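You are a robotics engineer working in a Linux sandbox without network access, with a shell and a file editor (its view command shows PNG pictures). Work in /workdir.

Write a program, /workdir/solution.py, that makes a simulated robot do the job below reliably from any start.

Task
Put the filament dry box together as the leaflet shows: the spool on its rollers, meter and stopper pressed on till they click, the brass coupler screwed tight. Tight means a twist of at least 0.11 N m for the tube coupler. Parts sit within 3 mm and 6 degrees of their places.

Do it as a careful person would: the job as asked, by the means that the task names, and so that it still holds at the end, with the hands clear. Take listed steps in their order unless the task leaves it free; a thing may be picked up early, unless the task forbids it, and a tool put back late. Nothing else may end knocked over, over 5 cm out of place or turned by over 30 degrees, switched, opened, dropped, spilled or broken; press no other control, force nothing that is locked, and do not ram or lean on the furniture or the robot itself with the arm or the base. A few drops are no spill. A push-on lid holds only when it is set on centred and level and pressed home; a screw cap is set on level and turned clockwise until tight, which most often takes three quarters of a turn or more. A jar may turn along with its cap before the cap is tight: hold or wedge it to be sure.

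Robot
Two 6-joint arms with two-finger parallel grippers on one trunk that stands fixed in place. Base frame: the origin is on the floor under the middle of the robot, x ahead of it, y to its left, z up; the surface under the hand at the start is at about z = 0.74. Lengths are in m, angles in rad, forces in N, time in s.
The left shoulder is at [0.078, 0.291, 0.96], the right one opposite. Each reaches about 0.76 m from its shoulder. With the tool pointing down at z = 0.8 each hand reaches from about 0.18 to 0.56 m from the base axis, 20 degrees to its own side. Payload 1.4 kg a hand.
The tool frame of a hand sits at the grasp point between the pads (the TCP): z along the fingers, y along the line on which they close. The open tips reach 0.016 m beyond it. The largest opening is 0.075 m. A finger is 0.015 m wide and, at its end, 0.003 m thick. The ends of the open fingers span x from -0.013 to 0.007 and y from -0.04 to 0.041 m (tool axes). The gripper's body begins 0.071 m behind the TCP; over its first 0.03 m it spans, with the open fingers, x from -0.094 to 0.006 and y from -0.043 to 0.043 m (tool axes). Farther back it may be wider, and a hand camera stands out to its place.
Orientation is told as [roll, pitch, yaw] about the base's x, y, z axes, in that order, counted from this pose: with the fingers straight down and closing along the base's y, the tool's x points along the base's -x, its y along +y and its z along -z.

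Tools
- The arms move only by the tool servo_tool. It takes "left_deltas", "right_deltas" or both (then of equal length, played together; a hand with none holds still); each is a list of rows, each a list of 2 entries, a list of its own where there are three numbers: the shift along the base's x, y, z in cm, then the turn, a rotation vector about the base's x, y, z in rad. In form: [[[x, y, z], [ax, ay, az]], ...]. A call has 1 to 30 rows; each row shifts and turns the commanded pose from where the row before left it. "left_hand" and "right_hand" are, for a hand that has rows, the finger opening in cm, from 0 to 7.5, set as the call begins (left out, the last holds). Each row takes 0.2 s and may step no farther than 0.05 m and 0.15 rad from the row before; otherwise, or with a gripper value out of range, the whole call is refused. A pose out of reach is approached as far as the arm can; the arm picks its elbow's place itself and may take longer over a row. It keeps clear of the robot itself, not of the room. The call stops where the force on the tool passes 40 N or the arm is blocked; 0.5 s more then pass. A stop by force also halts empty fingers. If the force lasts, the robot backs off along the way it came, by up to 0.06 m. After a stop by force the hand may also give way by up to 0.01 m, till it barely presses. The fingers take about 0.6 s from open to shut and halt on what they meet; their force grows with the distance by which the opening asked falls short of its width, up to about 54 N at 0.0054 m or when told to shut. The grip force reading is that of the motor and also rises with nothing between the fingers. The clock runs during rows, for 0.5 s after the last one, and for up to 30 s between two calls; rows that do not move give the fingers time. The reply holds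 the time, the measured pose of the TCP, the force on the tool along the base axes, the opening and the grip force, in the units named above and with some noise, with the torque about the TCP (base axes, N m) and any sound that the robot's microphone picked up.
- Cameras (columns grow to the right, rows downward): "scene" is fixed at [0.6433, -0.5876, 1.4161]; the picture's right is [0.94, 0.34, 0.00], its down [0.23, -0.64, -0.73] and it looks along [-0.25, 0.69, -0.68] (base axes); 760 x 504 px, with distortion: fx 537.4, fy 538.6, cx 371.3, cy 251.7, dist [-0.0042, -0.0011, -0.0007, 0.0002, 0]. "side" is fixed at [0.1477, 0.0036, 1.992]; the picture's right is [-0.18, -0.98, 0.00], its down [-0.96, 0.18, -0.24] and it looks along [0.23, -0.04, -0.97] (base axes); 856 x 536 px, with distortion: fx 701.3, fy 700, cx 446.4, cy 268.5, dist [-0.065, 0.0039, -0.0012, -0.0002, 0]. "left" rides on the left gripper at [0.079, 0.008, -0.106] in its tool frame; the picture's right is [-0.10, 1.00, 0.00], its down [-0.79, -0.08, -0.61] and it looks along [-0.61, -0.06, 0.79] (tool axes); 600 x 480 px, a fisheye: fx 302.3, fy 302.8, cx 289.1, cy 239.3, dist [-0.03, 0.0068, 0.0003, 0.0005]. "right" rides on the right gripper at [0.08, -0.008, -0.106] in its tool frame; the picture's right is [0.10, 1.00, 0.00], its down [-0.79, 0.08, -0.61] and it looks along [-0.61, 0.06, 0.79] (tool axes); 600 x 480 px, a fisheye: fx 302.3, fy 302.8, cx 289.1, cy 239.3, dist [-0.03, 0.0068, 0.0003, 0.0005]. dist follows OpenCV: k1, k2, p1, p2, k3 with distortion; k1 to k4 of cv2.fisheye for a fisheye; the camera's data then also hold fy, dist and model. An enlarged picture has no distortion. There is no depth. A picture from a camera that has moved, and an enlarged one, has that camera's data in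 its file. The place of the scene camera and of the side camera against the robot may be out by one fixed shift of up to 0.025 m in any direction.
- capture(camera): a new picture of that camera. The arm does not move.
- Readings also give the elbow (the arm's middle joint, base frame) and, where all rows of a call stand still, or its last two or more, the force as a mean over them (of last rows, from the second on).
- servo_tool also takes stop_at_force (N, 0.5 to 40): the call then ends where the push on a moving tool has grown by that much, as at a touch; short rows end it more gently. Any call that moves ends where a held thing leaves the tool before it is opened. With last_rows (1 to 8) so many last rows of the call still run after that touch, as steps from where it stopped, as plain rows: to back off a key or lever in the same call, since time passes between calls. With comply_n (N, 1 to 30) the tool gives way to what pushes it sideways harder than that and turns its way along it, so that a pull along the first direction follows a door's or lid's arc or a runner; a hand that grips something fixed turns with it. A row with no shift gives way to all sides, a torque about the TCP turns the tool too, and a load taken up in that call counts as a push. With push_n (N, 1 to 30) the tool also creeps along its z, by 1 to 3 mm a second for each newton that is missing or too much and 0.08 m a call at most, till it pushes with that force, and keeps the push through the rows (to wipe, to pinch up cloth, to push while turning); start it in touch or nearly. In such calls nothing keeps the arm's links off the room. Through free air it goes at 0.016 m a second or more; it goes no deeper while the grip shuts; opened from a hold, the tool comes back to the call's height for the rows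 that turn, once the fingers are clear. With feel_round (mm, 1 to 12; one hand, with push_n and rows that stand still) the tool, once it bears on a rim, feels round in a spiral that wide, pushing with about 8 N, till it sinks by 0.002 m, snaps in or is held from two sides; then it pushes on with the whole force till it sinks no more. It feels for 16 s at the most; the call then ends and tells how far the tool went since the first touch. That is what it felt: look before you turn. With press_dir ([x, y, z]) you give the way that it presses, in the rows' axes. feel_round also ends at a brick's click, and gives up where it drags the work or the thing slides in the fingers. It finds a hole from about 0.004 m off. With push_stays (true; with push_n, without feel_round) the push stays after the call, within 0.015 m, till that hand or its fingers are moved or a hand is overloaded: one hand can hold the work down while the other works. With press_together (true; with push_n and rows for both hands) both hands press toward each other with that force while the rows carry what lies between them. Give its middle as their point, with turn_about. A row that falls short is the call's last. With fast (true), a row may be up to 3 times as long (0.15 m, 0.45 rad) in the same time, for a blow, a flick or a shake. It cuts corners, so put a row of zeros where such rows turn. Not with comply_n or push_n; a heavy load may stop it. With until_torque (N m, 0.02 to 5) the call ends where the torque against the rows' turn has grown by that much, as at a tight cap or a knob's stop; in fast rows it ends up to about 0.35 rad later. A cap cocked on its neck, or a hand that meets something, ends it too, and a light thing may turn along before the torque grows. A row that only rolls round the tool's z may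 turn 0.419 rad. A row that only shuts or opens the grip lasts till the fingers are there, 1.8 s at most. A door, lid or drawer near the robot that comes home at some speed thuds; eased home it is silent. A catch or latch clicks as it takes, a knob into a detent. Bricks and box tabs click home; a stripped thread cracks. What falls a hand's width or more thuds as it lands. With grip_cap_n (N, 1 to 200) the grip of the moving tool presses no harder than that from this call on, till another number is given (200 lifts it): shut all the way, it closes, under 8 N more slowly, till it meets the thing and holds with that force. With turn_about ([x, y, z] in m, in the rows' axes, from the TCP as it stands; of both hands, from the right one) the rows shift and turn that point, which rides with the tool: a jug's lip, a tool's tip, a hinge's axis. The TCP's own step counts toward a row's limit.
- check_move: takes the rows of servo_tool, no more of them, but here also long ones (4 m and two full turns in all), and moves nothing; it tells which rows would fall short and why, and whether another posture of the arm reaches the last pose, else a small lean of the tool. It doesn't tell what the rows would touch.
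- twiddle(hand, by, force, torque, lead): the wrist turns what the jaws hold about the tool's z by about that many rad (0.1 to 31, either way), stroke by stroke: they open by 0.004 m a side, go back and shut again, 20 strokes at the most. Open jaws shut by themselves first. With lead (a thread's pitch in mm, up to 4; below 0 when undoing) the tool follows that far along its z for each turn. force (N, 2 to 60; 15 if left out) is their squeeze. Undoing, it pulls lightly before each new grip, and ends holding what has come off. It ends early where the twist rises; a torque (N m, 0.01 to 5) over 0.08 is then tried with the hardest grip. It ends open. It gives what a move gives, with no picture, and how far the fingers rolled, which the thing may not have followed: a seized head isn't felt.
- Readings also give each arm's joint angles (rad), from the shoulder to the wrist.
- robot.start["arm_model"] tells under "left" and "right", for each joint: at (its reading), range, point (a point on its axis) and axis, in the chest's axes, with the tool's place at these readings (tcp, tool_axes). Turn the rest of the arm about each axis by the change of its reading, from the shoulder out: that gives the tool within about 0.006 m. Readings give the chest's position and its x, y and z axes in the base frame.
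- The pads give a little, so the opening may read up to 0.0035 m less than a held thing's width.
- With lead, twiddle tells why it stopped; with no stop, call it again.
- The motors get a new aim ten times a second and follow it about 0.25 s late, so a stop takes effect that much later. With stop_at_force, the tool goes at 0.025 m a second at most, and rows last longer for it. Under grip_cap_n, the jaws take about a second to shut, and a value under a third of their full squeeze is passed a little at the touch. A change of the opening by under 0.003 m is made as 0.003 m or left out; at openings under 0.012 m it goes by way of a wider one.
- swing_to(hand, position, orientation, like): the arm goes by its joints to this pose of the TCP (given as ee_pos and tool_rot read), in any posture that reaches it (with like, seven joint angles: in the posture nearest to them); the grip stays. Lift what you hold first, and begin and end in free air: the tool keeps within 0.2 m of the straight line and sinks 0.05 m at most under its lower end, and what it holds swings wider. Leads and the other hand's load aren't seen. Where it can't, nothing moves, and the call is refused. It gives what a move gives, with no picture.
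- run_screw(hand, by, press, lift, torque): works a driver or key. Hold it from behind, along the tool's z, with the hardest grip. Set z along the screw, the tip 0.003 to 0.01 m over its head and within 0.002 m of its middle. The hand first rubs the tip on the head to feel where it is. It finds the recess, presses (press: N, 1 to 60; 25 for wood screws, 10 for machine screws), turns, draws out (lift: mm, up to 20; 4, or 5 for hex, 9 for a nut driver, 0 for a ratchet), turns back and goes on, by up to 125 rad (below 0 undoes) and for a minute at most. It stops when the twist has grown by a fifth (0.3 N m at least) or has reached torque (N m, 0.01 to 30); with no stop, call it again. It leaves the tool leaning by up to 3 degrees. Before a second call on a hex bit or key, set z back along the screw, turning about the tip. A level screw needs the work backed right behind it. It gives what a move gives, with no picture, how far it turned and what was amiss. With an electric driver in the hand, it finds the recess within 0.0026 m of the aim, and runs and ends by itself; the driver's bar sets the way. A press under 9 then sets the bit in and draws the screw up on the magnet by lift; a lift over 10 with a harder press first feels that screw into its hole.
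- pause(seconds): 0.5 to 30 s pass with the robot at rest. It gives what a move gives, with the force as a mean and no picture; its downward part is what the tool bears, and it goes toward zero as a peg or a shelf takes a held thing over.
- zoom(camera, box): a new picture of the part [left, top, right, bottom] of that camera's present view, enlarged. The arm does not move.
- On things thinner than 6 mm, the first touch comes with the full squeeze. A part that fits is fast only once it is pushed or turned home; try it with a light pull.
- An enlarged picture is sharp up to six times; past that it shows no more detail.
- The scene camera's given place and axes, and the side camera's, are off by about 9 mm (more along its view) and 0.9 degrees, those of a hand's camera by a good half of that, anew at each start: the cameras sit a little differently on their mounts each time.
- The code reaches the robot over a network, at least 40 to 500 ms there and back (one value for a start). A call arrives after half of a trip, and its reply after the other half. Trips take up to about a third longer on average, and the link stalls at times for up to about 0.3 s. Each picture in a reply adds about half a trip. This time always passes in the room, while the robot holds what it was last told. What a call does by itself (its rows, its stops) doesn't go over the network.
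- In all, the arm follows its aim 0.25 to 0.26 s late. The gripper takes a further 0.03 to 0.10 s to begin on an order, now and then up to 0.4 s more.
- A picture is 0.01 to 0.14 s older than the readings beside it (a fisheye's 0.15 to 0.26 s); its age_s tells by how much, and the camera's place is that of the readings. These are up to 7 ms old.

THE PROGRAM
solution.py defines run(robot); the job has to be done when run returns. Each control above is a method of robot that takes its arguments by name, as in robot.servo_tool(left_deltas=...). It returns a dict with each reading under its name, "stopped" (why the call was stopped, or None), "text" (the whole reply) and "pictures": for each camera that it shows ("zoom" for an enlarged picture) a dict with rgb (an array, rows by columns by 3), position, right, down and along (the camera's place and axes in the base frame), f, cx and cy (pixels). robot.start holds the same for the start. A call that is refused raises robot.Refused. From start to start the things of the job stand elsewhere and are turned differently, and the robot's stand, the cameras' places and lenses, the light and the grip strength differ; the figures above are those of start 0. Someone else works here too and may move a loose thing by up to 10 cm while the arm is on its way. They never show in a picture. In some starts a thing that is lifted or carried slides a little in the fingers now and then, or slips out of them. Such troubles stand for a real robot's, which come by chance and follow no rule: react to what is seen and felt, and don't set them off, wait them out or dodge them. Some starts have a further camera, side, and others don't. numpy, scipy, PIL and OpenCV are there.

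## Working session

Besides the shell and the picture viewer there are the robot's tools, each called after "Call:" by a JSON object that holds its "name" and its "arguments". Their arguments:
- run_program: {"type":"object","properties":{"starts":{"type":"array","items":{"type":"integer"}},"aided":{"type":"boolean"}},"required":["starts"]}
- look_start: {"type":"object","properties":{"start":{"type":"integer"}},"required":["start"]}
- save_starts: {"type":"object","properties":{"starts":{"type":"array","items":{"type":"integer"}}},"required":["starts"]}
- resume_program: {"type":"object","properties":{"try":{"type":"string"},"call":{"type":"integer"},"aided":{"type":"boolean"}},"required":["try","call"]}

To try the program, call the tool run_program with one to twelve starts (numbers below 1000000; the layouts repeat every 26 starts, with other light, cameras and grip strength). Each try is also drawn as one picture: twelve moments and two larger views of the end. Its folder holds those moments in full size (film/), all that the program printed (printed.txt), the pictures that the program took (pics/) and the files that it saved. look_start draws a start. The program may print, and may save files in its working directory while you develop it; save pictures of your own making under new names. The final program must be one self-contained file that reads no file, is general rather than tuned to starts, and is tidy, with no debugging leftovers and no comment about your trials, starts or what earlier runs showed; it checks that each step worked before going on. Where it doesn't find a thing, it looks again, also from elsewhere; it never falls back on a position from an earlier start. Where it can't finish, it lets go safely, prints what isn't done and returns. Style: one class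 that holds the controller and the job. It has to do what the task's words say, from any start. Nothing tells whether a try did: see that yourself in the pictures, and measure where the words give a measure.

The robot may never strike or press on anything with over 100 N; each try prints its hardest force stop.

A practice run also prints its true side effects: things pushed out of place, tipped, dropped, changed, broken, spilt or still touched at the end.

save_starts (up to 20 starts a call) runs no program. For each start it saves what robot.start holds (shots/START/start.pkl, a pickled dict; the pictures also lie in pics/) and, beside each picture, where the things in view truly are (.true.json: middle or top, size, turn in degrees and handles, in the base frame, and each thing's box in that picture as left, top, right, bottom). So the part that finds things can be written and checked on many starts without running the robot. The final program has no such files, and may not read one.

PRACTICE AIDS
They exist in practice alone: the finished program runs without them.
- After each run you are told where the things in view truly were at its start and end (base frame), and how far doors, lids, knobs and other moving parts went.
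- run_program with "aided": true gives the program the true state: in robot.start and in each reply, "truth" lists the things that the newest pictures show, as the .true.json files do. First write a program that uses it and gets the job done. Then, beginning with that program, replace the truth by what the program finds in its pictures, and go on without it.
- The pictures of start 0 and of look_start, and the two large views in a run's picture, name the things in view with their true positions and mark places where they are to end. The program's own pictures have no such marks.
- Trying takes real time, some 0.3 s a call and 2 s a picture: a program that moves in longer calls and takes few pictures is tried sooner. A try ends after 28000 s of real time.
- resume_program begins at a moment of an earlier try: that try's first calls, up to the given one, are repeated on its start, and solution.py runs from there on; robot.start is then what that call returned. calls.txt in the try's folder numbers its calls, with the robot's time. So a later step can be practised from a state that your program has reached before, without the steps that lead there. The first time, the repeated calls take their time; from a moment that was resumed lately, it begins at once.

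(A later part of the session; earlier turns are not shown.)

```bash
cd /workdir; ls; wc -l src/*; cat dev/build.sh; cat dev/edit.py
```

```text
bak
dev
pics
runs
shots
solution.py
src
start0
states
tmp
   137 src/a_geometry.py
   247 src/b_fit.py
    87 src/c_models.py
   219 src/d_arms.py
   182 src/e_kinds.py
   203 src/f_search.py
   368 src/g_control.py
   258 src/h_survey.py
   340 src/i_hands.py
   290 src/j_job.py
  2331 total
#!/bin/sh
# build the self-contained program
cat /workdir/src/[a-j]*.py > /workdir/tmp/final.py && python3 -c "
import ast;s=open('/workdir/tmp/final.py').read();ast.parse(s);print(len(s.split('\n')),'lines, widest',max(map(len,s.split('\n'))))"
def sub(p,*pairs):
    p='/workdir/src/'+p if '/' not in p else p
    s=open(p).read()
    for a,b in pairs:
        assert s.count(a)==1,(p,a,s.count(a)); s=s.replace(a,b)
    open(p,'w').write(s)
def replace_def(p,name,text):
    """replace a function/method (with decorators) by new text"""
    import re
    p='/workdir/src/'+p if '/' not in p else p
    L=open(p).read().split('\n'); i=[k for k,l in enumerate(L) if re.match(r'\s*def '+name+r'\(',l)]; assert len(i)==1,(name,i); i=i[0]
    ind=len(L[i])-len(L[i].lstrip()); j=i+1
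    while j<len(L) and (not L[j].strip() or len(L[j])-len(L[j].lstrip())>ind): j+=1
    while not L[j-1].strip(): j-=1
    while L[i-1].strip().startswith('@'): i-=1
    new=text.strip('\n').split('\n') if text.strip() else []
    if not new and i>0 and not L[i-1].strip(): i-=1
    open(p,'w').write('\n'.join(L[:i]+new+L[j:]))
```

```bash
cd /workdir; cat src/h_survey.py
```

```text
    def others(self, *things):
        """The shapes and poses of all things but some."""
        return [(other.kind.shape, other.pose) for other in self.things.values() if all(other is not thing for thing in things)]

    def move(self, thing, motion):
        """Note that a thing has moved, and so the parts that sit on it."""
        for each in self.things.values():
            if each is thing or rides_on(each, thing):
                each.pose = nudged(np.eye(4), between(np.eye(4), motion @ each.pose))

    def shift_to(self, thing, frame):
        """Note a new pose of a thing. A seated hood takes the base along."""
        if thing.name == "hood" and thing.carrier:
            self.move(thing.carrier, footprint(frame) @ inverse(footprint(thing.pose)))
        self.move(thing, frame @ inverse(thing.pose))

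    def close_up(self, arm, thing, margin=0.012):
        model = thing.kind.shape
        return self.look_at(arm, carry(thing.pose, model.centre), 0.42 * length(model.high - model.low) + margin)

    def best_fit(self, thing, view, start, likely, possible, steps, reach, enough):
        """Fit a thing's shape to a view. While its support is not enough, it is also tried from some steps away,
        and such a fit is taken if it explains clearly more of the picture.

        likely and possible are the errors of the pose to start from, each as six columns of small motions.
        """
        attempt = functools.partial(fit, thing.kind.shape, views=[view], count=int(400 + 5000 * thing.kind.size), others=self.others(thing))
        best = attempt(start, spread=likely @ likely.T, reaches=[each for each in (6, 4, 3, 2, 1, 0.7, 0.5) if each <= reach])
        to_beat = 1.15 * best.explained + 0.006
        for step in steps:
            if best.support < enough and best.seen > GLIMPSE:
                other = attempt(nudged(start, step), spread=possible @ possible.T, reaches=(reach + 4, 4, 2, 1, 0.7, 0.5))
                merit = other.explained / (1 + 1.5 * length(between(start, other.pose)[3:]))
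                if merit > to_beat and other.seen > GLIMPSE:
                    best, to_beat = other, merit
        return best

    def refit(self, thing, view, spread=(0.003, 0.04), least=SURE):
        """Refine a thing's pose from one view; returns False if the view shows that it is not there."""
        start, likely, possible = thing.pose, np.repeat(spread, 3), np.repeat((0.005, min(0.1, 0.006 / thing.kind.size)), 3)
        if is_level(thing):
            start = standing(top_of(thing), heading(start)) @ shift(-Z * thing.kind.shape.high[2])
            likely[3:5] = possible[3:5] = OFF_LEVEL
        steps = np.c_[1.6 * ring(8), self.random.normal(size=(8, 4)) * [0.4, 1, 1, 1]] * possible
        if thing.name == "hood" and thing.carrier is None:      # its long edges fit wherever it lies along them
            steps = np.r_[np.outer([-0.03, -0.015, 0.015, 0.03], np.r_[start[:3, 0], 0, 0, 0]), steps]
        found = self.best_fit(thing, view, start, np.diag(likely), np.diag(possible), steps, 6, CLEAR)
        if found.support >= least:
            self.shift_to(thing, found.pose)
        return found.support >= least or found.seen <= GLIMPSE

    def track(self, carrier, view):
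        """Refit a thing that should have stayed in its place and may be largely hidden."""
        return self.refit(carrier, view, (0.002, 0.01), 0.7 * SURE)

    # ------------------------------------------------------------ finding things

    def viewpoints(self, arm, points, distances, count=2500):
        """Random free postures in which the hand's camera looks down at one of the points, with the camera's poses."""
        draw = self.random.uniform
        targets = points[self.random.integers(len(points), size=count)]
        bearing = np.arctan2(targets[:, 1] - arm.foot[1, 3], targets[:, 0] - arm.foot[0, 3])
        tools = (spins(Z, bearing) @ spins(Y, draw(-0.8, 0.3, count)) @ spins(X, draw(-0.4, 0.4, count))
                 @ spins(Z, draw(-1.9, 1.9, count)) @ spin(Y * np.pi))
        rays = sight_lines(arm.lens, draw((0.3, 0.15), (0.7, 0.4), (count, 2)) * arm.size) * draw(*distances, (count, 1))
        tools[:, :3, 3] = targets - (tools[:, :3, :3] @ carry(arm.mount, rays)[..., None])[..., 0]
        joints = joints_for(arm, tools)
        good = (joint_room(joints) > 0.07) & (joints[:, 2] > 0.85) & (tools[:, 2, 3] > 0.83)
        good[good] = arm_clearance(arm, joints[good], self.balls_of(arm, OPEN), self.obstacles() + self.unseen) > PADDING
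        return joints[good], tools[good] @ arm.mount

    def sight_quality(self, arm, cameras, points):
        """For each camera pose, how well it shows each point: 0 if hidden, 1 from straight above at 0.3 m."""
        pixels = np.clip(project(arm.lens, carry_each(np.linalg.inv(cameras), points)), 0, arm.size - 1).astype(int)
        offsets = cameras[:, None, :3, 3] - points
        steep = unit(offsets)[..., 2]
        return (arm.sight[pixels[..., 1], pixels[..., 0]] * in_sight(cameras[:, None, :3, 3], points, self.obstacles(*self.lost))
                * (steep > 0.6) * steep * 0.3 / length(offsets))

    def vantage(self, arm, spots, wanted, distances, bonus=None):
        """Go where the hand's camera best shows the wanted spots; returns how much each is wanted after that."""
        joints, cameras = self.viewpoints(arm, spots[wanted > 0.3 * np.median(wanted)], distances)
        quality = self.sight_quality(arm, cameras, spots)
        gain = quality @ wanted
        gain = gain / max(gain.max(initial=0), 1e-9) - 0.1 * np.abs(joints - arm.joints).max(1)
        for best in np.argsort(-gain - (bonus(joints, cameras) if bonus else 0))[:5]:
            with contextlib.suppress(NoWay):
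                self.travel(arm, joints[best], OPEN)
                return wanted * (1 - 0.6 * np.minimum(quality[best], 1))
        raise NoWay(f"no place for the {arm.name} hand to look from")

    def survey(self):
        """Look over the table with both hands, learn the arms' errors from the base, and find the things.

        Parts that are not found for sure are noted as lost.
        """
        spots, wanted = spots_in(np.array([[0.19, -0.55], [0.7, 0.41]]), 0.05), 1.0
        for arm in self.arms[::-1]:
            self.choose(arm)
            arm.sight = cv2.erode(open_sight(self.picture(arm)), np.ones((25, 25)), borderValue=0)
            own_side, own_fingers, support = np.where(spots[:, 1] * arm.side > -0.17, 1, 0.05), [], 0
            for step in range(12):
                known = [s.joints for s in self.sightings if s.arm is arm]
                if len(known) >= 6 and step >= 7:
                    break
                bonus = functools.partial(self.new_look_at_base, arm, known) if len(known) < 6 else None
                wanted = self.vantage(arm, spots, wanted * own_side, (0.33, 0.47), bonus) / own_side
                if step < 2 or step < 5 and support < CLEAR:
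                    own_fingers.append(self.look_at(arm, true_tool(arm)[:3, 3], 0.05))
                    support = self.sight_fingers(arm, own_fingers)
                self.views.append(self.picture(arm))
                self.sight_base(self.views[-1])
                self.views[-1].blurs.clear()
            self.park(arm)
            self.views = [self.posed(view) for view in self.views]
            sure = self.identify("hood")
        doubtful = ["hood"] * (not sure) + [name for name in SEARCH_ORDER if not self.identify(name) and name in PARTS]
        if "base" not in self.things or "board" not in self.things:
            raise Trouble("the base and its board were not found")
        self.board, self.unseen, self.views = self.things.pop("board"), [], []
        self.lost = [self.things.setdefault(name, new_thing(name, shift(-Z) @ self.board.pose)) for name in doubtful]

    def new_look_at_base(self, arm, known, joints, cameras):
        """What it is worth to see the base from postures unlike the known ones."""
        base = self.things.get("base")
        outline = carry(base.pose if base else standing([0.46, -0.04, BOARD]), block((-0.1, 0.1), (-0.05, 0.05), (0.031,)))
        novelty = np.min([length((joints - q) * [2, 1, 1, 1, 2, 0.6]) for q in known] + [np.full(len(joints), 1.5)], 0)
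        return self.sight_quality(arm, cameras, outline).all(1) * (0.3 + 0.5 * novelty)

    def identify(self, name):
        """Take the best candidate in the survey's views for a thing; returns whether it is a good one."""
        kind = KINDS[name.split()[0]]
        self.things.pop(name, None)
        found = candidates(kind, self.views, WORK_AREA, [TABLE + 0.003 * (kind.size < LARGE)], self.things.values())
        if found:
            self.things[name] = new_thing(name, found[0].pose)
            self.orient(self.things[name], self.views)
        return bool(found) and found[0].score > 0.7 * LIKELY

    def orient(self, thing, views):
        """Tell how a part lies that looks much the same in several ways."""
        if thing.name not in ("hood", *FASTENED) or thing.carrier and thing.name != "hood":
            return
        views, before = best_views(views, carry(thing.pose, thing.kind.core), self.others(thing), 5), thing.pose
        attempt = functools.partial(fit, thing.kind.shape, views=views, spread=np.repeat([0.002, 0.002 / thing.kind.size], 3),
                                    reaches=(5, 3, 2, 1), count=int(150 + 4000 * thing.kind.size), others=self.others(thing))
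        if thing.name in FASTENED:
            rests = [standing(thing.pose[:3, 3], yaw * DEG) @ tilt for tilt, yaws in thing.kind.rests for yaw in yaws]
            best = max(map(attempt, rests), key=lambda found: found.explained)
            if best.explained > 1.1 * attempt(thing.pose).explained + 0.004:
                thing.pose = best.pose @ spin(X * np.pi * (thing.name in PRESSED and best.pose[:3, 2] @ before[:3, 2] < -0.7))
        if thing.name in PRESSED:
            thing.pose = thing.pose @ spin(X * np.pi * is_upside_down(thing, views))
        if thing.name == "meter":
            face_up = thing.pose[2, 2] > 0.7
            thing.kind = KINDS["meter"] if face_up else UPSET_METER
            thing.pose = thing.pose @ spin(Z * np.pi * (face_up and reads_upside_down(thing.pose, views)))
        elif thing.name == "hood" and not any(other.carrier is thing for other in self.things.values()):
            if attempt(thing.pose @ spin(Z * np.pi)).explained > 1.06 * attempt(thing.pose).explained:
                thing.pose = thing.pose @ spin(Z * np.pi)
        alike = thing.pose @ thing.kind.turns
        thing.pose = alike[length(turn_of(alike @ inverse(before))).argmin()]

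    def examine(self, arm, thing):
        """Have a close look at a loose part; returns whether it lies the way that it was thought to."""
        view, before = self.close_up(arm, thing, 0.02), thing.pose
        if not self.refit(thing, view, (0.004, 0.08)):
            raise self.missing(thing)
        self.orient(thing, [view])
        return length(between(before, thing.pose)[3:]) < 30 * DEG

    def study(self, thing):
        """Look along a small part that lies on its side, to tell its ends apart."""
        def end_on(_, cameras):
            shown = self.sight_quality(arm, cameras, spots).all(1)
            return 3 * shown * np.abs(unit(cameras[:, :3, 3] - thing.pose[:3, 3]) @ thing.pose[:3, 2])

        spots = thing.pose[:3, 3] + block((-0.02, 0.02), (-0.02, 0.02), (0.014,))
        for arm in self.nearest_first(thing.pose):
            with contextlib.suppress(NoWay):
                self.choose(arm)
                self.vantage(arm, spots, np.ones(len(spots)), (0.16, 0.28), end_on)
                return self.examine(arm, thing)

    def find(self, thing):
        """Look for a thing that isn't where it was. A base is known by what is on it."""
        hood, spool = self.things["hood"], self.things["spool"]
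        if thing.name != "base":
            self.search_for(thing, KINDS["fallen hood"] if thing is hood and hood.carrier is None else thing.kind)
        elif length(hood.pose[:2, 3] - thing.pose[:2, 3]) < 0.04:
            beneath = inverse(footprint(hood.pose)) @ footprint(thing.pose)
            self.search_for(hood, hood.kind)
            self.move(thing, footprint(hood.pose) @ beneath @ inverse(footprint(thing.pose)))
        else:
            self.search_for(thing, KINDS["loaded base"] if spool.carrier else thing.kind)

    def search_for(self, thing, kind):
        """Look for a thing of some appearance: round its last place first, then all over the table.

        It may have pushed loose parts aside, so those that the views don't show in their places are looked for as well.
        """
        place, views = thing.pose[:3, 3], []
        for radius, count in ((0.14, 4), (0.24, 4), (1, 10)):
            area = np.clip([place[:2] - radius, place[:2] + radius], *WORK_AREA)
            spots = spots_in(area, min(radius / 4, 0.05))
            wanted = 1 / (0.5 + length(spots[:, :2] - place[:2]) / radius)
            self.unseen = [upright_box(*area.T / MM, (700, (BOARD + min(kind.size, 0.175)) / MM))]
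            for arm in self.nearest_first(thing.pose)[:1 if radius < 0.2 else 2]:
                self.choose(arm)
                for _ in range(count if radius < 0.2 else count // 2):
                    wanted = self.vantage(arm, spots, wanted, (0.22, 0.33) if radius < 0.2 else (0.3, 0.45))
                    views.append(self.picture(arm))
            strays = [other for other in self.things.values() if other is not thing and other.name in PARTS and other.name != "hood"
                      and other.carrier is None and is_gone(other, views, self.others(other, thing))]
            if self.spot(thing, kind, views, area, strays):
                for k, stray in enumerate(strays):
                    self.spot(stray, stray.kind, views, area, strays[k:])
                self.unseen = []
                return
        raise Trouble(f"the {thing.name} was not found")

    def spot(self, thing, kind, views, area, strays):
        """Take a thing's pose from views that show it in an area, on the table or on other things; returns whether they do."""
        known = [other for other in self.things.values()
                 if all(other is not each for each in (thing, *strays)) and not rides_on(other, thing)]
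        tops = [carry(other.pose, other.kind.shape.corners)[:, 2].max() for other in known if other.kind.name != "leaflet"
                and length(other.pose[:2, 3] - np.clip(other.pose[:2, 3], *area)) < other.kind.size / 2]
        for top in (0, max(tops, default=0))[:1 if thing.name == "base" else 2]:
            found = candidates(kind, views, area, np.arange(TABLE + 0.003, max(top + 0.005, BOARD), 2.5 * kind.voxel), known)
            found = list(filter(is_likely, found))
            if found:
                keeps_way = thing.name == "base" or thing.carrier is not None
                turned_round = keeps_way and found[0].pose[:3, 0] @ thing.pose[:3, 0] < 0
                self.shift_to(thing, found[0].pose @ spin(Z * np.pi * turned_round))
                self.orient(thing, views)
                return True
        return False

    def sight_base(self, view):
        """Use a view of the base, where it shows well, to refine the calibration."""
        base, arm = self.things.get("base"), view.arm
        guesses = [base.pose] if base else []
        if not any(s.arm is arm for s in self.sightings):
            guesses += [g.pose for g in distinct(search(KINDS["base"], [view], WORK_AREA, [BOARD]), 0.04, 0.3)[:3]]
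        fits = [fit(SHAPES["base"], guess, [view], [0.03] * 3 + [0.1] * 3, (25, 15, 8, 4, 2, 1, 1)) for guess in guesses]
        found = max(fits, key=lambda f: f.support, default=None)
        if found is None or found.support < 0.42 or found.seen < 0.2:
            return found
        if base is None:
            base = self.things["base"] = new_thing("base", found.pose)
        if found.pose[:3, 0] @ base.pose[:3, 0] < 0:
            found.pose = found.pose @ spin(Z * np.pi)
        self.sightings.append(Record(arm=arm, joints=view.joints, from_camera=inverse(view.pose) @ found.pose))
        errors, base.pose = calibrate(self.arms, self.sightings, base.pose)
        for each, values in zip(self.arms, errors):
            each.errors = values
        return found
```

```bash
cd /workdir; cat src/j_job.py
```

```text
    # ------------------------------------------------------------ the job

    def free_seats(self, thing):
        """The part's carrier, and the poses of those seats on it that no other part has taken."""
        name, seats = SEATS[thing.kind.name]
        carrier = self.things[name]
        taken = [other.pose[:3, 3] for other in self.things.values() if other.kind is thing.kind and other.carrier and other is not thing]
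        return carrier, [seat for seat in carrier.pose @ seats if all(length(seat[:3, 3] - place) > 0.02 for place in taken)]

    def misfit(self, thing):
        """How far a part is from the nearest of its free seats: aside, up or down, and turned."""
        poses = np.concatenate([seat @ thing.kind.turns for seat in self.free_seats(thing)[1]])
        centre = thing.kind.shape.centre
        offsets = carry_each(poses, centre[None])[:, 0] - carry(thing.pose, centre)
        angles = length(turn_of(poses @ inverse(thing.pose)))
        if len(thing.kind.turns) >= len(ROUND):
            angles = np.arccos(np.clip(poses[:, :3, 2] @ thing.pose[:3, 2], -1, 1))
        misfits = np.c_[length(offsets[:, :2]), np.abs(offsets[:, 2]), angles]
        return misfits[(misfits / thing.kind.leeway).max(1).argmin()]

    def is_seated(self, thing):
        """Whether a part seems to be in a seat; one that was so before is given more leeway."""
        return (self.misfit(thing) < thing.kind.leeway * (2 if thing.carrier else 1)).all()

    def judge(self, arm, thing):
        """From a picture of a part and its carrier together: "seated", "amiss" or "unseen"."""
        carrier, view = self.free_seats(thing)[0], self.close_up(arm, thing, 0.045)
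        self.track(carrier, view)
        if not self.refit(thing, view):
            return "unseen"
        if thing.name in ("hood", "meter"):
            self.orient(thing, [view])
        if not self.is_seated(thing):
            return "amiss"
        thing.carrier = carrier
        return "seated"

    def inspect(self, parts):
        """Judge some parts from above, from a second place those that don't seem seated, and note what is to be done.

        Where a bound part seems amiss, it is the carrier that is looked for anew.
        """
        carrier, verdicts = self.free_seats(parts[-1])[0], {}
        model = carrier.kind.shape
        outline = carry(carrier.pose, block(*np.c_[model.low, model.high][:2], (model.high[2],)))
        for arm in self.nearest_first(carrier.pose):
            tops = [[*thing.pose[:2, 3], carry(thing.pose, thing.kind.shape.corners)[:, 2].max() + 0.005] for thing in parts]
            with contextlib.suppress(NoWay):
                self.choose(arm)
                self.vantage(arm, np.r_[tops, outline], np.ones(len(parts) + len(outline)), (0.2, 0.33))
                if self.track(carrier, self.close_up(arm, carrier)):
                    verdicts.update({thing.name: self.judge(arm, thing) for thing in parts})
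            parts = [thing for thing in parts if verdicts.get(thing.name) != "seated"]
            if not parts:
                return
        for thing in parts:
            if verdicts.get(thing.name) == "unseen":
                self.lost.append(thing)
            elif not verdicts or is_bound(thing):
                self.lost.append(carrier)
            else:
                unseat(thing)

    def leave(self, arm, thing):
        """Take the hand off a part in its seat, and see how it lies."""
        self.release(arm)
        if self.judge(arm, thing) != "seated":
            self.inspect([thing])

    def insert(self, arm, carrier, seat):
        """Put the held part into its seat."""
        thing, kind = arm.held, arm.held.kind
        seat = inverse(carrier.pose) @ self.pose_for(arm, [carrier.pose @ seat], "seat")
        self.travel(arm, joints_for(arm, self.over(arm, carrier.pose @ seat, kind.looks[0])))
        for height in kind.looks[1:]:
            self.compare(arm, carrier, seat)
            arm.engaged = True
            self.glide(arm, self.over(arm, carrier.pose @ seat, height), 0.007)
        aim = seat
        for misses in range(5):
            self.dip(arm, carrier, aim)
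            self.lower(arm, carrier.pose @ aim)
            self.compare(arm, carrier, seat)
            if self.entered(thing):
                return
            if misses:
                aim = inverse(carrier.pose) @ shift(self.error_of_sight(arm, carrier.pose @ seat)) @ carrier.pose @ seat
            self.glide(arm, self.over(arm, carrier.pose @ aim, kind.looks[-1] + 0.003), 0.006)
        raise self.missing(carrier, f"doesn't take the {thing.name}")

    def error_of_sight(self, arm, seat):
        """How far along the line of sight a part is misjudged that rests on its seat's rim, by the height that it seems to have."""
        ray = unit(arm.held.pose[:3, 3] - (true_tool(arm) @ arm.mount)[:3, 3])
        return ray * np.clip((self.height_over(arm, seat) - arm.held.kind.rim) * ray[2] / (ray[2] ** 2 + 0.05), -3.5 * MM, 3.5 * MM)

    def entered(self, thing):
        """Whether a held part is so far in its seat that it can't miss it."""
        return (self.misfit(thing) < np.maximum(thing.kind.leeway, [5 * MM, min(0.6 * thing.kind.rim, 6.5 * MM), 10 * DEG])).all()

    def best_poke(self, thing):
        """The arm and the pose of the shut hand, from a part's top, in which pressing on it bends the arm least."""
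        tools, options = shift(top_of(thing)) @ POKES, []
        for arm in self.arms:
            costs = self.effort(arm, tools, np.zeros(len(tools)), self.obstacles(thing), 0.005)
            for k in np.flatnonzero(np.isfinite(costs)):
                joints = joints_for(arm, tools[k])
                aim = joints + self.give(arm, joints, TIPS, -Z * PRESSING[-1])
                cost = costs[k] + 40 * length(between(tools[k], true_tool(arm, aim))[:3]) + 20 * max(0, 0.05 - joint_room(aim))
                options.append(Record(arm=arm, poke=POKES[k], cost=cost))
        if not options:
            raise NoWay(f"no hand gets at the {thing.name} to press it")
        return cheapest(options)

    def press(self, thing):
        """Press a seated part home with the shut fingertips."""
        best = self.best_poke(thing)
        arm = best.arm
        self.choose(arm)
        self.travel(arm, joints_for(arm, shift(top_of(thing)) @ best.poke @ shift(-Z * STANDOFF)), 0)
        if self.judge(arm, thing) != "seated":
            return self.inspect([thing])
        arm.engaged, touch = True, shift(top_of(thing)) @ best.poke
        self.glide(arm, shift(Z * 0.007) @ touch, 0.008)
        self.settle(arm, shift(Z * 0.006) @ touch, TIPS, (1.2 * MM, 2.5 * MM, 0.05), 4)
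        self.glide(arm, shift(-Z * 0.002) @ touch, 0.003, fine=True, free=False)
        self.bear_down(arm)
        thing.fast = "snap" in self.heard
        arm.mishaps += [arm.joints] * (not thing.fast)
        self.leave(arm, thing)

    def stroke(self, arm):
        """The tool's poses, step by step, that turn the held coupler clockwise as far as there is room, also to draw back."""
        axis = shift(arm.held.pose[:3, 3])
        tools = axis @ spins(Z, -np.arange(0, 4, SCREW_STEP)) @ inverse(axis) @ true_tool(arm)
        path, drawn_back = joints_for(arm, np.array([tools, tools @ shift(-Z * 0.8 * STANDOFF)]))
        free = np.minimum(joint_room(path), joint_room(drawn_back))[1:] > 0.02
        free &= np.abs(np.diff(path, axis=0)).max(1) < 2.5 * SCREW_STEP
        stalling = (drawn_back[1:, 2] < 0.75) & (drawn_back[1:, 3] > 1.42)      # the arm nearly straight, the wrist far bent
        free[2 * AT_ONCE:] &= ~stalling[2 * AT_ONCE:]
        free[free] = arm_clearance(arm, path[1:][free], hand_balls(arm.width + SPARE / 2), self.obstacles()) > -0.003
        return tools[1:1 + np.append(free, False).argmin()]

    def screw(self, arm):
        """Turn the held coupler, bearing on it lightly, till it resists or the wrist is at its end; returns whether it is tight.

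        It goes step by step where the twist is not known to be low, so that the box isn't turned along.
        An arm can bind in a long stroke, so the coupler counts as tight only if it resists a fresh grip at once.
        """
        thing, arm.load, twists = arm.held, -BEARING, []
        self.grip(arm, 0, grip_cap_n=HARD)
        tools, done, sunk = self.stroke(arm), 0, 0.0
        while done < len(tools):
            before, steps = true_tool(arm), 1 if done < 4 or max(twists[-2:]) > RISING else 5
            sunk = min(sunk, before[2, 3] - tools[0, 2, 3])
            path = joints_for(arm, shift(Z * sunk) @ tools[done:done + steps])
            if joint_room(path).min() < 0:
                break
            self.drive(arm, path, free=False)
            done += steps
            thing.turned -= between(before, true_tool(arm))[5] / (2 * np.pi)
            twists.append(arm.torque[2])
            if any(len(twists) >= running and min(twists[-running:]) > twist for twist, running in RESISTING):
                return done <= AT_ONCE
        return False

    def advance(self, thing):
        """Make the next move toward a part's being home."""
        if thing.carrier and thing.name in PRESSED:
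            return self.press(thing)
        if thing.name in FASTENED and abs(thing.pose[2, 2]) < 0.7:
            self.study(thing)
        plan, self.heard = self.plan(thing), ""
        arm = plan.arm
        self.grasp(plan)
        if plan.carrier is self.board:
            self.lift(arm)
            return self.put_aside(arm, self.pose_for(arm, [self.board.pose @ plan.seat], "take"))
        if thing.carrier is None:
            self.lift(arm)
            self.insert(arm, plan.carrier, plan.seat)
        if thing.name == "coupler":
            thing.carrier = plan.carrier
            thing.fast = self.screw(arm)
        self.leave(arm, thing)
        if thing.turned > MOST_TURNS and not thing.fast:
            unseat(thing)

    def free_hands(self):
        """Let go of a part that is in its seat; put any other aside, or else back where it was taken."""
        for arm in self.arms:
            thing = arm.held
            if thing is None:
                if arm.engaged:
                    self.release(arm)
            elif thing.carrier or self.entered(thing):
                self.leave(arm, thing)
            else:
                if arm.engaged:
                    self.lift(arm)
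                with contextlib.suppress(NoWay):
                    self.put_aside(arm, self.pose_for(arm, self.places_aside(thing), "take"))
                if arm.held is not None:
                    self.put_aside(arm, self.grounded(thing, arm.origin @ arm.grasp))

    def clear_up(self):
        """Get the hands free and find what is lost."""
        self.free_hands()
        for name in dict.fromkeys(thing.name for thing in self.lost):
            thing = self.things[name]
            self.find(thing)
            self.lost = [other for other in self.lost if other is not thing]
            if name in PARTS and (self.misfit(thing)[:2] < 0.015).all():
                self.inspect([thing])
            else:
                unseat(thing)

    @contextlib.contextmanager
    def trying(self):
        """Go on after a trouble or a reckoning that has no result, and remember the postures in which the hands had it."""
        try:
            yield
        except (Trouble, ValueError) as trouble:
            print(f"Trying again: {trouble}.")
            for arm in self.arms:
                arm.mishaps += [arm.joints] * arm.engaged

    def install(self, thing):
        """Work on a part till it is home; a stroke that gets the coupler on doesn't count as an attempt."""
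        attempts = 0
        while self.lost or not is_home(thing):
            if attempts == ATTEMPTS:
                raise Trouble(f"the {thing.name} could not be fitted")
            turned = thing.turned
            with self.trying():
                self.clear_up()
                if not self.lost and not is_home(thing):
                    self.advance(thing)
            attempts += thing.turned < turned + 0.04

    def assemble(self):
        """Find the kit and take the leaflet's steps in their order, checking the parts of each before they are covered."""
        for _ in range(3):
            with self.trying():
                self.free_hands()
                self.survey()
                break
        else:
            raise Trouble("the kit was not found")
        for names in STEPS:
            parts = [self.things[name] for name in names]
            for _ in range(4):
                for thing in parts:
                    self.install(thing)
                with self.trying():
                    self.free_hands()
                    self.inspect(parts)
                    if not self.lost and all(map(is_home, parts)):
                        break
            else:
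                raise Trouble("a part doesn't stay in its seat")

    def withdraw(self):
        """Leave nothing in the hands, and take them clear."""
        with contextlib.suppress(Trouble, ValueError):
            self.free_hands()
        for arm in self.arms:
            with contextlib.suppress(Trouble, ValueError):
                if arm.held is not None:
                    self.lower(arm, shift(Z * (TABLE - arm.held.pose[2, 3])) @ arm.held.pose)
                    self.release(arm)
            with contextlib.suppress(Trouble, ValueError):
                self.park(arm)

    def run(self):
        """Do the job. Whatever ends it, the hands let go, and what isn't done is told."""
        try:
            self.assemble()
        except Exception as reason:
            print(f"Giving up: {reason}.")
            self.withdraw()
            home = {name for name, thing in self.things.items() if is_home(thing)} - {thing.name for thing in self.lost}
            print("Not done: " + (", ".join(name for name in PARTS if name not in home) or "the last check") + ".")
        else:
            self.withdraw()
            print("The dry box is put together.")


def run(robot):
    DryBoxJob(robot).run()
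```

```bash
cd /workdir; cat src/g_control.py
```

```text
# ---------------------------------------------------------------- the robot and its job

OPEN = 0.075
STRIDE = np.array([0.07, 0.07, 0.08, 0.1, 0.1, 0.13])      # joint travel in one row
PADDING = 0.015                                            # clearance kept on the way
STANDOFF = 0.045                                           # from here the fingers come straight in on a part
LIFT = 0.03                                                # a part is raised this far before it is carried off
SPARE = 0.02                                               # the fingers open this much wider than a part
STROKE = 22                                                # steps of ten degrees in a full stroke of the wrist
ATTEMPTS = 14                                              # for each part
HARD_TO_TURN = 2.5                                         # cost of screwing that is worth turning the hood round for
DETOUR = 2.0                                               # cost of putting a part down on its way
OFF_LEVEL = 0.005                                          # how far a level thing may seem to lean
ASTRAY = (0.019, 0.09)                                     # a hand that stays so far from its aim has met something
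OFF_GRIP = 0.005                                           # fingers that stay so far from their place on a part aren't shut
ASKEW = 8 * DEG                                            # a part that is put aside this much off its stand rights itself
FAR_SWIVELS = (0.35, -0.35, 0.7, -0.7, 1.05, -1.05)        # a part that isn't found in the fingers is looked for at these angles
HOVER = 0.003                                              # a part is last lined up this far over the rim of its seat
HANDY = list(itertools.product([0.36], (-0.15, 0, 0.15)))                      # near these places parts are put aside
ALL_OVER = list(itertools.product((0.28, 0.42), np.arange(-0.4, 0.3, 0.1)))    # and near these if that is of no use


class Trouble(Exception):
    """A step that can't be done as things stand."""


class Bump(Trouble):
    """A touch where none was expected."""


class NoWay(Trouble):
    """A place that an arm can't get to."""


class Limit(Bump, NoWay):
    """A move that the robot has cut short by itself."""


def new_thing(name, frame):
    """carrier: the thing in whose seat it sits; fast: whether it is snapped or screwed home; turned: how far, so far."""
    return Record(name=name, kind=KINDS[name.split()[0]], pose=frame, carrier=None, fast=False, turned=0.0)


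def is_home(thing):
    return thing.carrier is not None and (thing.fast or thing.kind.name not in FASTENED)


def is_bound(thing):
    """Whether a part can't have shifted on its carrier."""
    return bool(thing.fast or thing.turned > 0.3)


def is_level(thing):
    return thing.name == "base" or thing.name == "hood" and thing.carrier is not None and thing.pose[2, 2] > np.cos(3 * DEG)


def unseat(thing):
    thing.carrier, thing.fast, thing.turned = None, False, 0.0


def top_of(thing):
    return carry(thing.pose, Z * thing.kind.shape.high[2])


def cheapest(plans):
    return min(plans, key=lambda plan: plan.cost, default=Record(cost=np.inf))


def rides_on(thing, carrier):
    return thing.carrier is not None and (thing.carrier is carrier or rides_on(thing.carrier, carrier))


class DryBoxJob:
    def __init__(self, robot):
        self.robot = robot
        self.random = np.random.default_rng(0)
        self.heard = ""
        self.arms = [self.new_arm(name, side) for name, side in (("left", 1), ("right", -1))]
        self.things, self.lost, self.board = {}, [], None
        self.unseen = UNSEEN
        self.sightings, self.views = [], []
        self.read(robot.start)

    # ------------------------------------------------------------ moving

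    def new_arm(self, name, side):
        start = self.robot.start
        points, picture = start["arm_model"][name]["point"], start["pictures"][name]
        foot = shift(np.add(start["chest position"], [*points[0][:2], points[1][2]]))
        tool = self.reported_tool(start, name)
        mount = inverse(tool) @ lens_pose(picture)
        return Record(name=name, side=side, foot=foot, errors=np.zeros(len(ERROR_SPREAD)), held=None,
                      command=solve_joints(inverse(foot) @ tool), aim=inverse(foot) @ tool, play=FRICTION_LAG.copy(),
                      sense=np.zeros(6), load=0.0, engaged=False, adrift=False, mishaps=[],
                      lens={key: picture[key] for key in ("f", "fy", "cx", "cy", "dist", "model")},
                      size=np.array(picture["rgb"].shape[1::-1]), reported_mount=mount, mount=mount, tones=[])

    @staticmethod
    def reported_tool(reply, name):
        rotation = Rotation.from_euler("xyz", reply[name + "_tool_rot"]).as_matrix() @ np.diag([-1, 1, -1])
        return pose(rotation, reply[name + "_ee_pos"])

    def read(self, reply):
        self.reply = reply
        self.heard += reply.get("text", "")
        for arm in self.arms:
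            arm.reading = solve_joints(inverse(arm.foot) @ self.reported_tool(reply, arm.name))
            arm.joints = arm.reading - BACKLASH * np.tanh((arm.command - arm.reading) / 0.003)
            if arm.held is not None:
                self.shift_to(arm.held, true_tool(arm) @ arm.grasp)
            arm.opening = reply[arm.name + "_opening"]
            arm.force = np.array(reply.get(arm.name + "_mean force", reply[arm.name + "_ft_force"]))
            arm.torque = np.array(reply[arm.name + "_wrist_torque"])

    def send(self, arm, commands, **options):
        """Play joint commands as rows of the servo. It reads them to a tenth of a millimetre, so the rest is carried on."""
        rows, aim = [], arm.aim
        for command, tool in zip(commands, link_frames(np.array(commands))[-1]):
            step = between(aim, tool)
            parts = int(max(length(step[:3]) / 0.048, length(step[3:]) / 0.145)) + 1
            step = np.round(step / parts, 4)
            for _ in range(parts):
                aim = nudged(aim, step)
                rows.append(([list(step[:3] * 100), list(step[3:])], (command, aim)))
        for k in range(0, len(rows), 30):
            try:
                reply = self.robot.servo_tool(**{arm.name + "_deltas": [row for row, _ in rows[k:k + 30]]}, **options)
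            except self.robot.Refused as refusal:
                raise NoWay(f"a move of the {arm.name} arm was refused ({refusal})") from refusal
            arm.command, arm.aim = rows[k:k + 30][-1][1]
            self.read(reply)
            stopped = reply["stopped"] or ("out of reach" if "out of reach" in reply["text"] else "")
            if stopped:
                for each in self.arms:
                    each.adrift = True
                self.regain(arm)
            if arm.held is not None and arm.opening < arm.width - 4 * MM:
                thing, arm.held, arm.load = arm.held, None, 0.0
                raise self.missing(thing, "slipped out of the fingers")
            if stopped:
                arm.engaged = True
                raise (Bump if reply["stopped"] else Limit)(f"the {arm.name} arm was stopped ({stopped})")

    def missing(self, thing, how="is not where it was"):
        """Note that a thing has to be looked for, after what it is bound to; returns the trouble to raise."""
        self.lost += [thing.carrier] * is_bound(thing) + [thing]
        return Trouble(f"the {thing.name} {how}")

    def regain(self, arm):
        """After a stop the servo's aim is unknown: set it anew to where the arm stands."""
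        arm.command, arm.aim, arm.sense, arm.adrift = arm.reading, link_frames(arm.reading)[-1], np.zeros(6), False
        with contextlib.suppress(self.robot.Refused):
            self.read(self.robot.swing_to(hand=arm.name, position=self.reply[arm.name + "_ee_pos"],
                                          orientation=self.reply[arm.name + "_tool_rot"],
                                          like=self.reply[arm.name + "_joint angles"]))

    @staticmethod
    def give(arm, joints, point, force):
        """How far the joints' aim has to lead them for the tool to exert a force at a point of its frame."""
        return tool_slopes(arm, joints, carry(true_tool(arm, joints), point))[:3].T @ force / STIFFNESS

    def slack(self, arm, joints):
        """The lead of the joints' aim at which they bear the load and their friction is idle."""
        if arm.held is None:
            return np.zeros(6)
        return self.give(arm, joints, carry(arm.grasp, arm.held.kind.shape.centre), Z * arm.load)

    def drive(self, arm, path, fine=False, free=True, **options):
        """Take the links along a path of joint angles, leading each joint by its friction lag.

        On a fine move a joint that keeps its direction keeps its lag. In free air the lag that is left at the end
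        refines what is known of the friction.
        """
        path = np.array(path)
        moving = np.abs(path - arm.joints).max(0) > (1e-4 if fine else 0.002)
        commands, before, lag, earlier = [arm.command], arm.joints, arm.command - arm.joints, arm.sense
        for joints in path:
            arm.sense = np.where(moving & (np.abs(joints - before) > 1e-5), np.sign(joints - before), arm.sense)
            lead = np.where(fine & (arm.sense == earlier), lag, self.slack(arm, joints) + friction_lag(arm, joints))
            commands.append(np.where(moving, joints + lead, commands[-1]))
            before = joints
        self.send(arm, commands[1:] + commands[-1:] * 2, **options)
        astray, strain = (length(between(true_tool(arm), true_tool(arm, aim)).reshape(2, 3)) / ASTRAY
                          for aim in (before, arm.command - self.slack(arm, before)))
        if free and astray.max() > 1 and strain.max() > 0.7:
            self.regain(arm)
            arm.engaged = True
            raise Bump(f"the {arm.name} hand met something")
        if free and not fine:
            arm.play = arm.play + 0.2 * np.clip(before - arm.joints, -0.01, 0.01) * moving * arm.sense

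    def glide(self, arm, goal, pace=0.012, **options):
        """Take the tool to a pose along a straight line, by so many metres a row."""
        start = true_tool(arm)
        step = between(start, goal)
        count = int(max(length(step[:3]), length(step[3:]) * 0.2) / pace) + 1
        path = joints_for(arm, np.array([nudged(start, step * k / count) for k in range(count + 1)]))
        if joint_room(path[1:]).min() < np.clip(joint_room(path[0]), -0.02, 0.005):
            raise NoWay(f"the {arm.name} arm doesn't reach there")
        self.drive(arm, path[1:] - path[0] + arm.joints, **options)

    def settle(self, arm, goal, point=PAD, within=(0.7 * MM, 2 * MM, 0.03), tries=6, fall=Z):
        """Bring a point of the tool to its place at a goal, within a level, a vertical and an angular tolerance.

        The level error is what would be left at the goal's height, going there along fall. Every joint that moves
        adds scatter, the more if it turns back, so only those move that are worth it. Returns whether any did.
        """
        weigh = np.eye(6)
        weigh[:2, 2] = -fall[:2] / fall[2]
        weigh /= np.repeat(within, [2, 1, 3])[:, None]
        for done in range(tries):
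            tool = true_tool(arm)
            error = weigh @ np.r_[carry(goal, point) - carry(tool, point), between(tool, goal)[3:]]
            slopes = weigh @ tool_slopes(arm, arm.joints, carry(tool, point))
            options = []
            for chosen in itertools.product((0, 1), repeat=6):
                used = slopes * chosen
                step = np.linalg.solve(used.T @ used + np.eye(6) * 400, used.T @ error)
                scatter = np.where(step * arm.sense > 0, 0.0012, 0.0028) * length(used.T)
                options.append((length(np.r_[error - used @ step, scatter]), step))
            step = min(options, key=lambda option: option[0])[1]
            if length(error) < 1 or not step.any():
                return done > 0
            self.drive(arm, [arm.joints + step], fine=True)
        return True

    def relax(self, arm):
        """Take the strain out of an arm that touches something."""
        arm.sense = np.zeros(6)
        self.send(arm, [arm.joints + self.slack(arm, arm.joints)] * 2)

    def grip(self, arm, opening, **options):
        self.send(arm, [arm.command], **{arm.name + "_hand": min(opening, OPEN) * 100}, **options)

    def obstacles(self, *excepted):
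        """The room that the furniture, the board and the things take up, but for some and for what the hands carry."""
        solids = FURNITURE + (placed(self.board.kind.solids, self.board.pose) if self.board else [])
        held = [arm.held for arm in self.arms if arm.held is not None]
        for thing in self.things.values():
            if all(thing is not other for other in [*excepted, *held]) and not any(rides_on(thing, other) for other in held):
                solids = solids + placed(thing.kind.solids, thing.pose)
        return solids

    def balls_of(self, arm, opening=None):
        """The hand and what it holds, as balls in the tool frame."""
        balls = hand_balls(arm.opening if opening is None else opening)
        if arm.held is None:
            return balls
        load = arm.held.kind.balls
        return np.r_[balls, np.c_[carry(arm.grasp, load[:, :3]), load[:, 3]]]

    def route(self, arm, goal, balls):
        """Joint waypoints of a short clear way to a goal; a part is carried low and level.

        The arm may start or end where a lost thing was or may be, but that excuses nothing near the known things.
        """
        def clear(origins, targets):
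            path = origins[:, None] + (targets - origins)[:, None] * np.linspace(0, 1, 15)[1:, None]
            gone = [np.abs(path - end).max(-1) for end in (start, goal)]
            free = np.ones(len(path), bool)
            for group, gaps in zip(groups, ends):
                needed = np.minimum(padding, np.minimum(gaps[0] + 0.06 * gone[0], gaps[1] + 0.06 * gone[1]) - MM)
                free &= (arm_clearance(arm, path.reshape(-1, 6), balls, group).reshape(needed.shape) >= needed).all(1)
            return free

        def passable(way):
            marks = np.concatenate([way[:1]] + [strides(a, b, 0.5) for a, b in zip(way, way[1:])])
            return clear(marks[:-1], marks[1:]).all()

        def cost(way):
            rows = (np.abs(np.diff(way, axis=0)) / STRIDE).max(1).sum() + len(way)
            if arm.held is None:
                return rows
            tools = true_tool(arm, np.r_[way, np.add(way[1:], way[:-1]) / 2])
            tilt = length(tools[:, None, 2, :3] - tools[[0, len(way) - 1], 2, :3]).min(1).max()
            return rows + 100 * tools[:, 2, 3].max() + 400 * arm.held.kind.size * tilt

        if joint_room(goal) < 0:
            raise NoWay(f"the {arm.name} arm doesn't reach there")
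        start, solids = arm.joints, self.obstacles() + self.unseen
        groups = list(filter(None, [self.obstacles(*self.lost), self.unseen, *(placed(each.kind.solids, each.pose) for each in self.lost)]))
        ends = [arm_clearance(arm, np.array([start, goal]), balls, group) for group in groups]
        for padding in (PADDING, PADDING, 0.7 * PADDING, 0.7 * PADDING):
            if passable([start, goal]):
                return [goal]
            first, last = (self.raised_from(arm, end, balls, solids, clear) for end in (start, goal))
            ways = sorted([[start, a, goal] for a in (*first, *last)] + [[start, a, b, goal] for a in first for b in last], key=cost)
            for way in ways[:40] + ways[40::len(ways) // 120 + 1]:
                if passable(way):
                    return way[1:]
        raise NoWay(f"no clear way for the {arm.name} arm")

    def raised_from(self, arm, end, balls, solids, clear):
        """Postures above a posture that can be reached from it in one clear move."""
        tool = true_tool(arm, end)
        heights = self.random.uniform(0.01, max(0.05, 1.12 - tool[2, 3]), 300)
        steps = self.random.normal(size=(300, 6)) * heights[:, None] * [0.35, 0.35, 0, 1, 1, 1] + heights[:, None] * np.r_[Z, 0, 0, 0]
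        steps[::2, 3:5] *= 0.2
        joints = joints_for(arm, np.array([nudged(tool, step) for step in steps]))
        joints = joints[joint_room(joints) > 0.06][:80]
        joints = joints[arm_clearance(arm, joints, balls, solids) > PADDING][:30]
        return joints[clear(np.tile(end, (len(joints), 1)), joints)] if len(joints) else joints

    def travel(self, arm, goal, opening=None):
        """Go to a posture by a clear way, easing in and out of each leg."""
        if arm.adrift:
            self.regain(arm)
        way = [arm.joints] + self.route(arm, goal, self.balls_of(arm, max(arm.opening, opening or 0)))
        path = []
        for start, end in zip(way, way[1:]):
            count = int(1.3 * (np.abs(end - start) / STRIDE).max()) + 2
            shares = np.arange(1, count + 1) / count
            path += list(start + (end - start) * (shares - 0.6 * np.sin(2 * np.pi * shares) / (2 * np.pi))[:, None])
        self.drive(arm, path, **({} if opening is None else {arm.name + "_hand": opening * 100}))

    def park(self, arm):
        tool = standing([0.25, 0.5 * arm.side, 0.985], arm.side * 45 * DEG) @ spin(Y * np.pi)
        goal = joints_for(arm, tool)
        if np.abs(goal - arm.joints).max() > 0.15:
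            self.travel(arm, goal)

    def nearest_first(self, frame):
        return sorted(self.arms, key=lambda arm: -arm.side * frame[1, 3])

    def choose(self, arm):
        """Make room for one arm to work."""
        self.park(self.arms[arm is self.arms[0]])

    # ------------------------------------------------------------ looking

    def picture(self, arm, box=None):
        """A view from a hand's camera, whole or enlarged."""
        reply = self.robot.capture(camera=arm.name) if box is None else self.robot.zoom(camera=arm.name, box=box)
        picture = reply["pictures"][arm.name if box is None else "zoom"]
        tone = wood_tone(picture["rgb"]) if box is None or not arm.tones else None
        if tone is not None and self.board is None:
            arm.tones.append(tone)
        lens = arm.lens if box is None else {key: picture[key] for key in ("f", "cx", "cy")}
        return self.posed(Record(rgb=picture["rgb"], lens=lens, arm=arm, joints=arm.joints, opening=arm.opening))

    @staticmethod
    def posed(view):
        """The view with its camera's pose and colour balance as they are known by now."""
        tool = true_tool(view.arm, view.joints)
        view.pose, view.blurs, view.open = tool @ view.arm.mount, {}, None
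        view.blockers = [(fingers_shape(round(view.opening, 3)), tool), (PALM, tool), (STAND, np.eye(4))]
        view.tone = np.median(view.arm.tones or [np.full(3, 5.1)], 0).astype(np.float32)
        return view

    def look_at(self, arm, point, radius):
        """An enlarged view of the ball around a point."""
        local = carry(inverse(true_tool(arm) @ arm.mount), point)
        half = np.clip(arm.lens["f"] * np.arcsin(min(1, radius / length(local))), 50, 200)
        middle = np.clip(project(arm.lens, local), half, arm.size - half)
        return self.picture(arm, [int(value) for value in np.r_[middle - half, middle + half]])

    def sight_fingers(self, arm, views):
        """Find how the camera really sits on the hand from pictures of the open fingers; returns how well they show it."""
        for view in views:
            view.pose, view.blockers = arm.reported_mount, [(PALM, np.eye(4))]
        starts = block((-6, 0, 6), (-6, 0, 6), (-12, 0, 12)) * MM @ arm.reported_mount[:3, :3].T
        found = max((fit(fingers_shape(OPEN), shift(start), views, [0.006] * 6, (8, 5, 3, 2, 1, 0.7), 300, np.eye(4))
                     for start in starts), key=lambda each: each.support)
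        found = fit(fingers_shape(OPEN), found.pose, views, [0.006] * 6, (2, 1, 0.7), prior=np.eye(4))
        arm.mount = inverse(found.pose) @ arm.reported_mount
        return found.support
```

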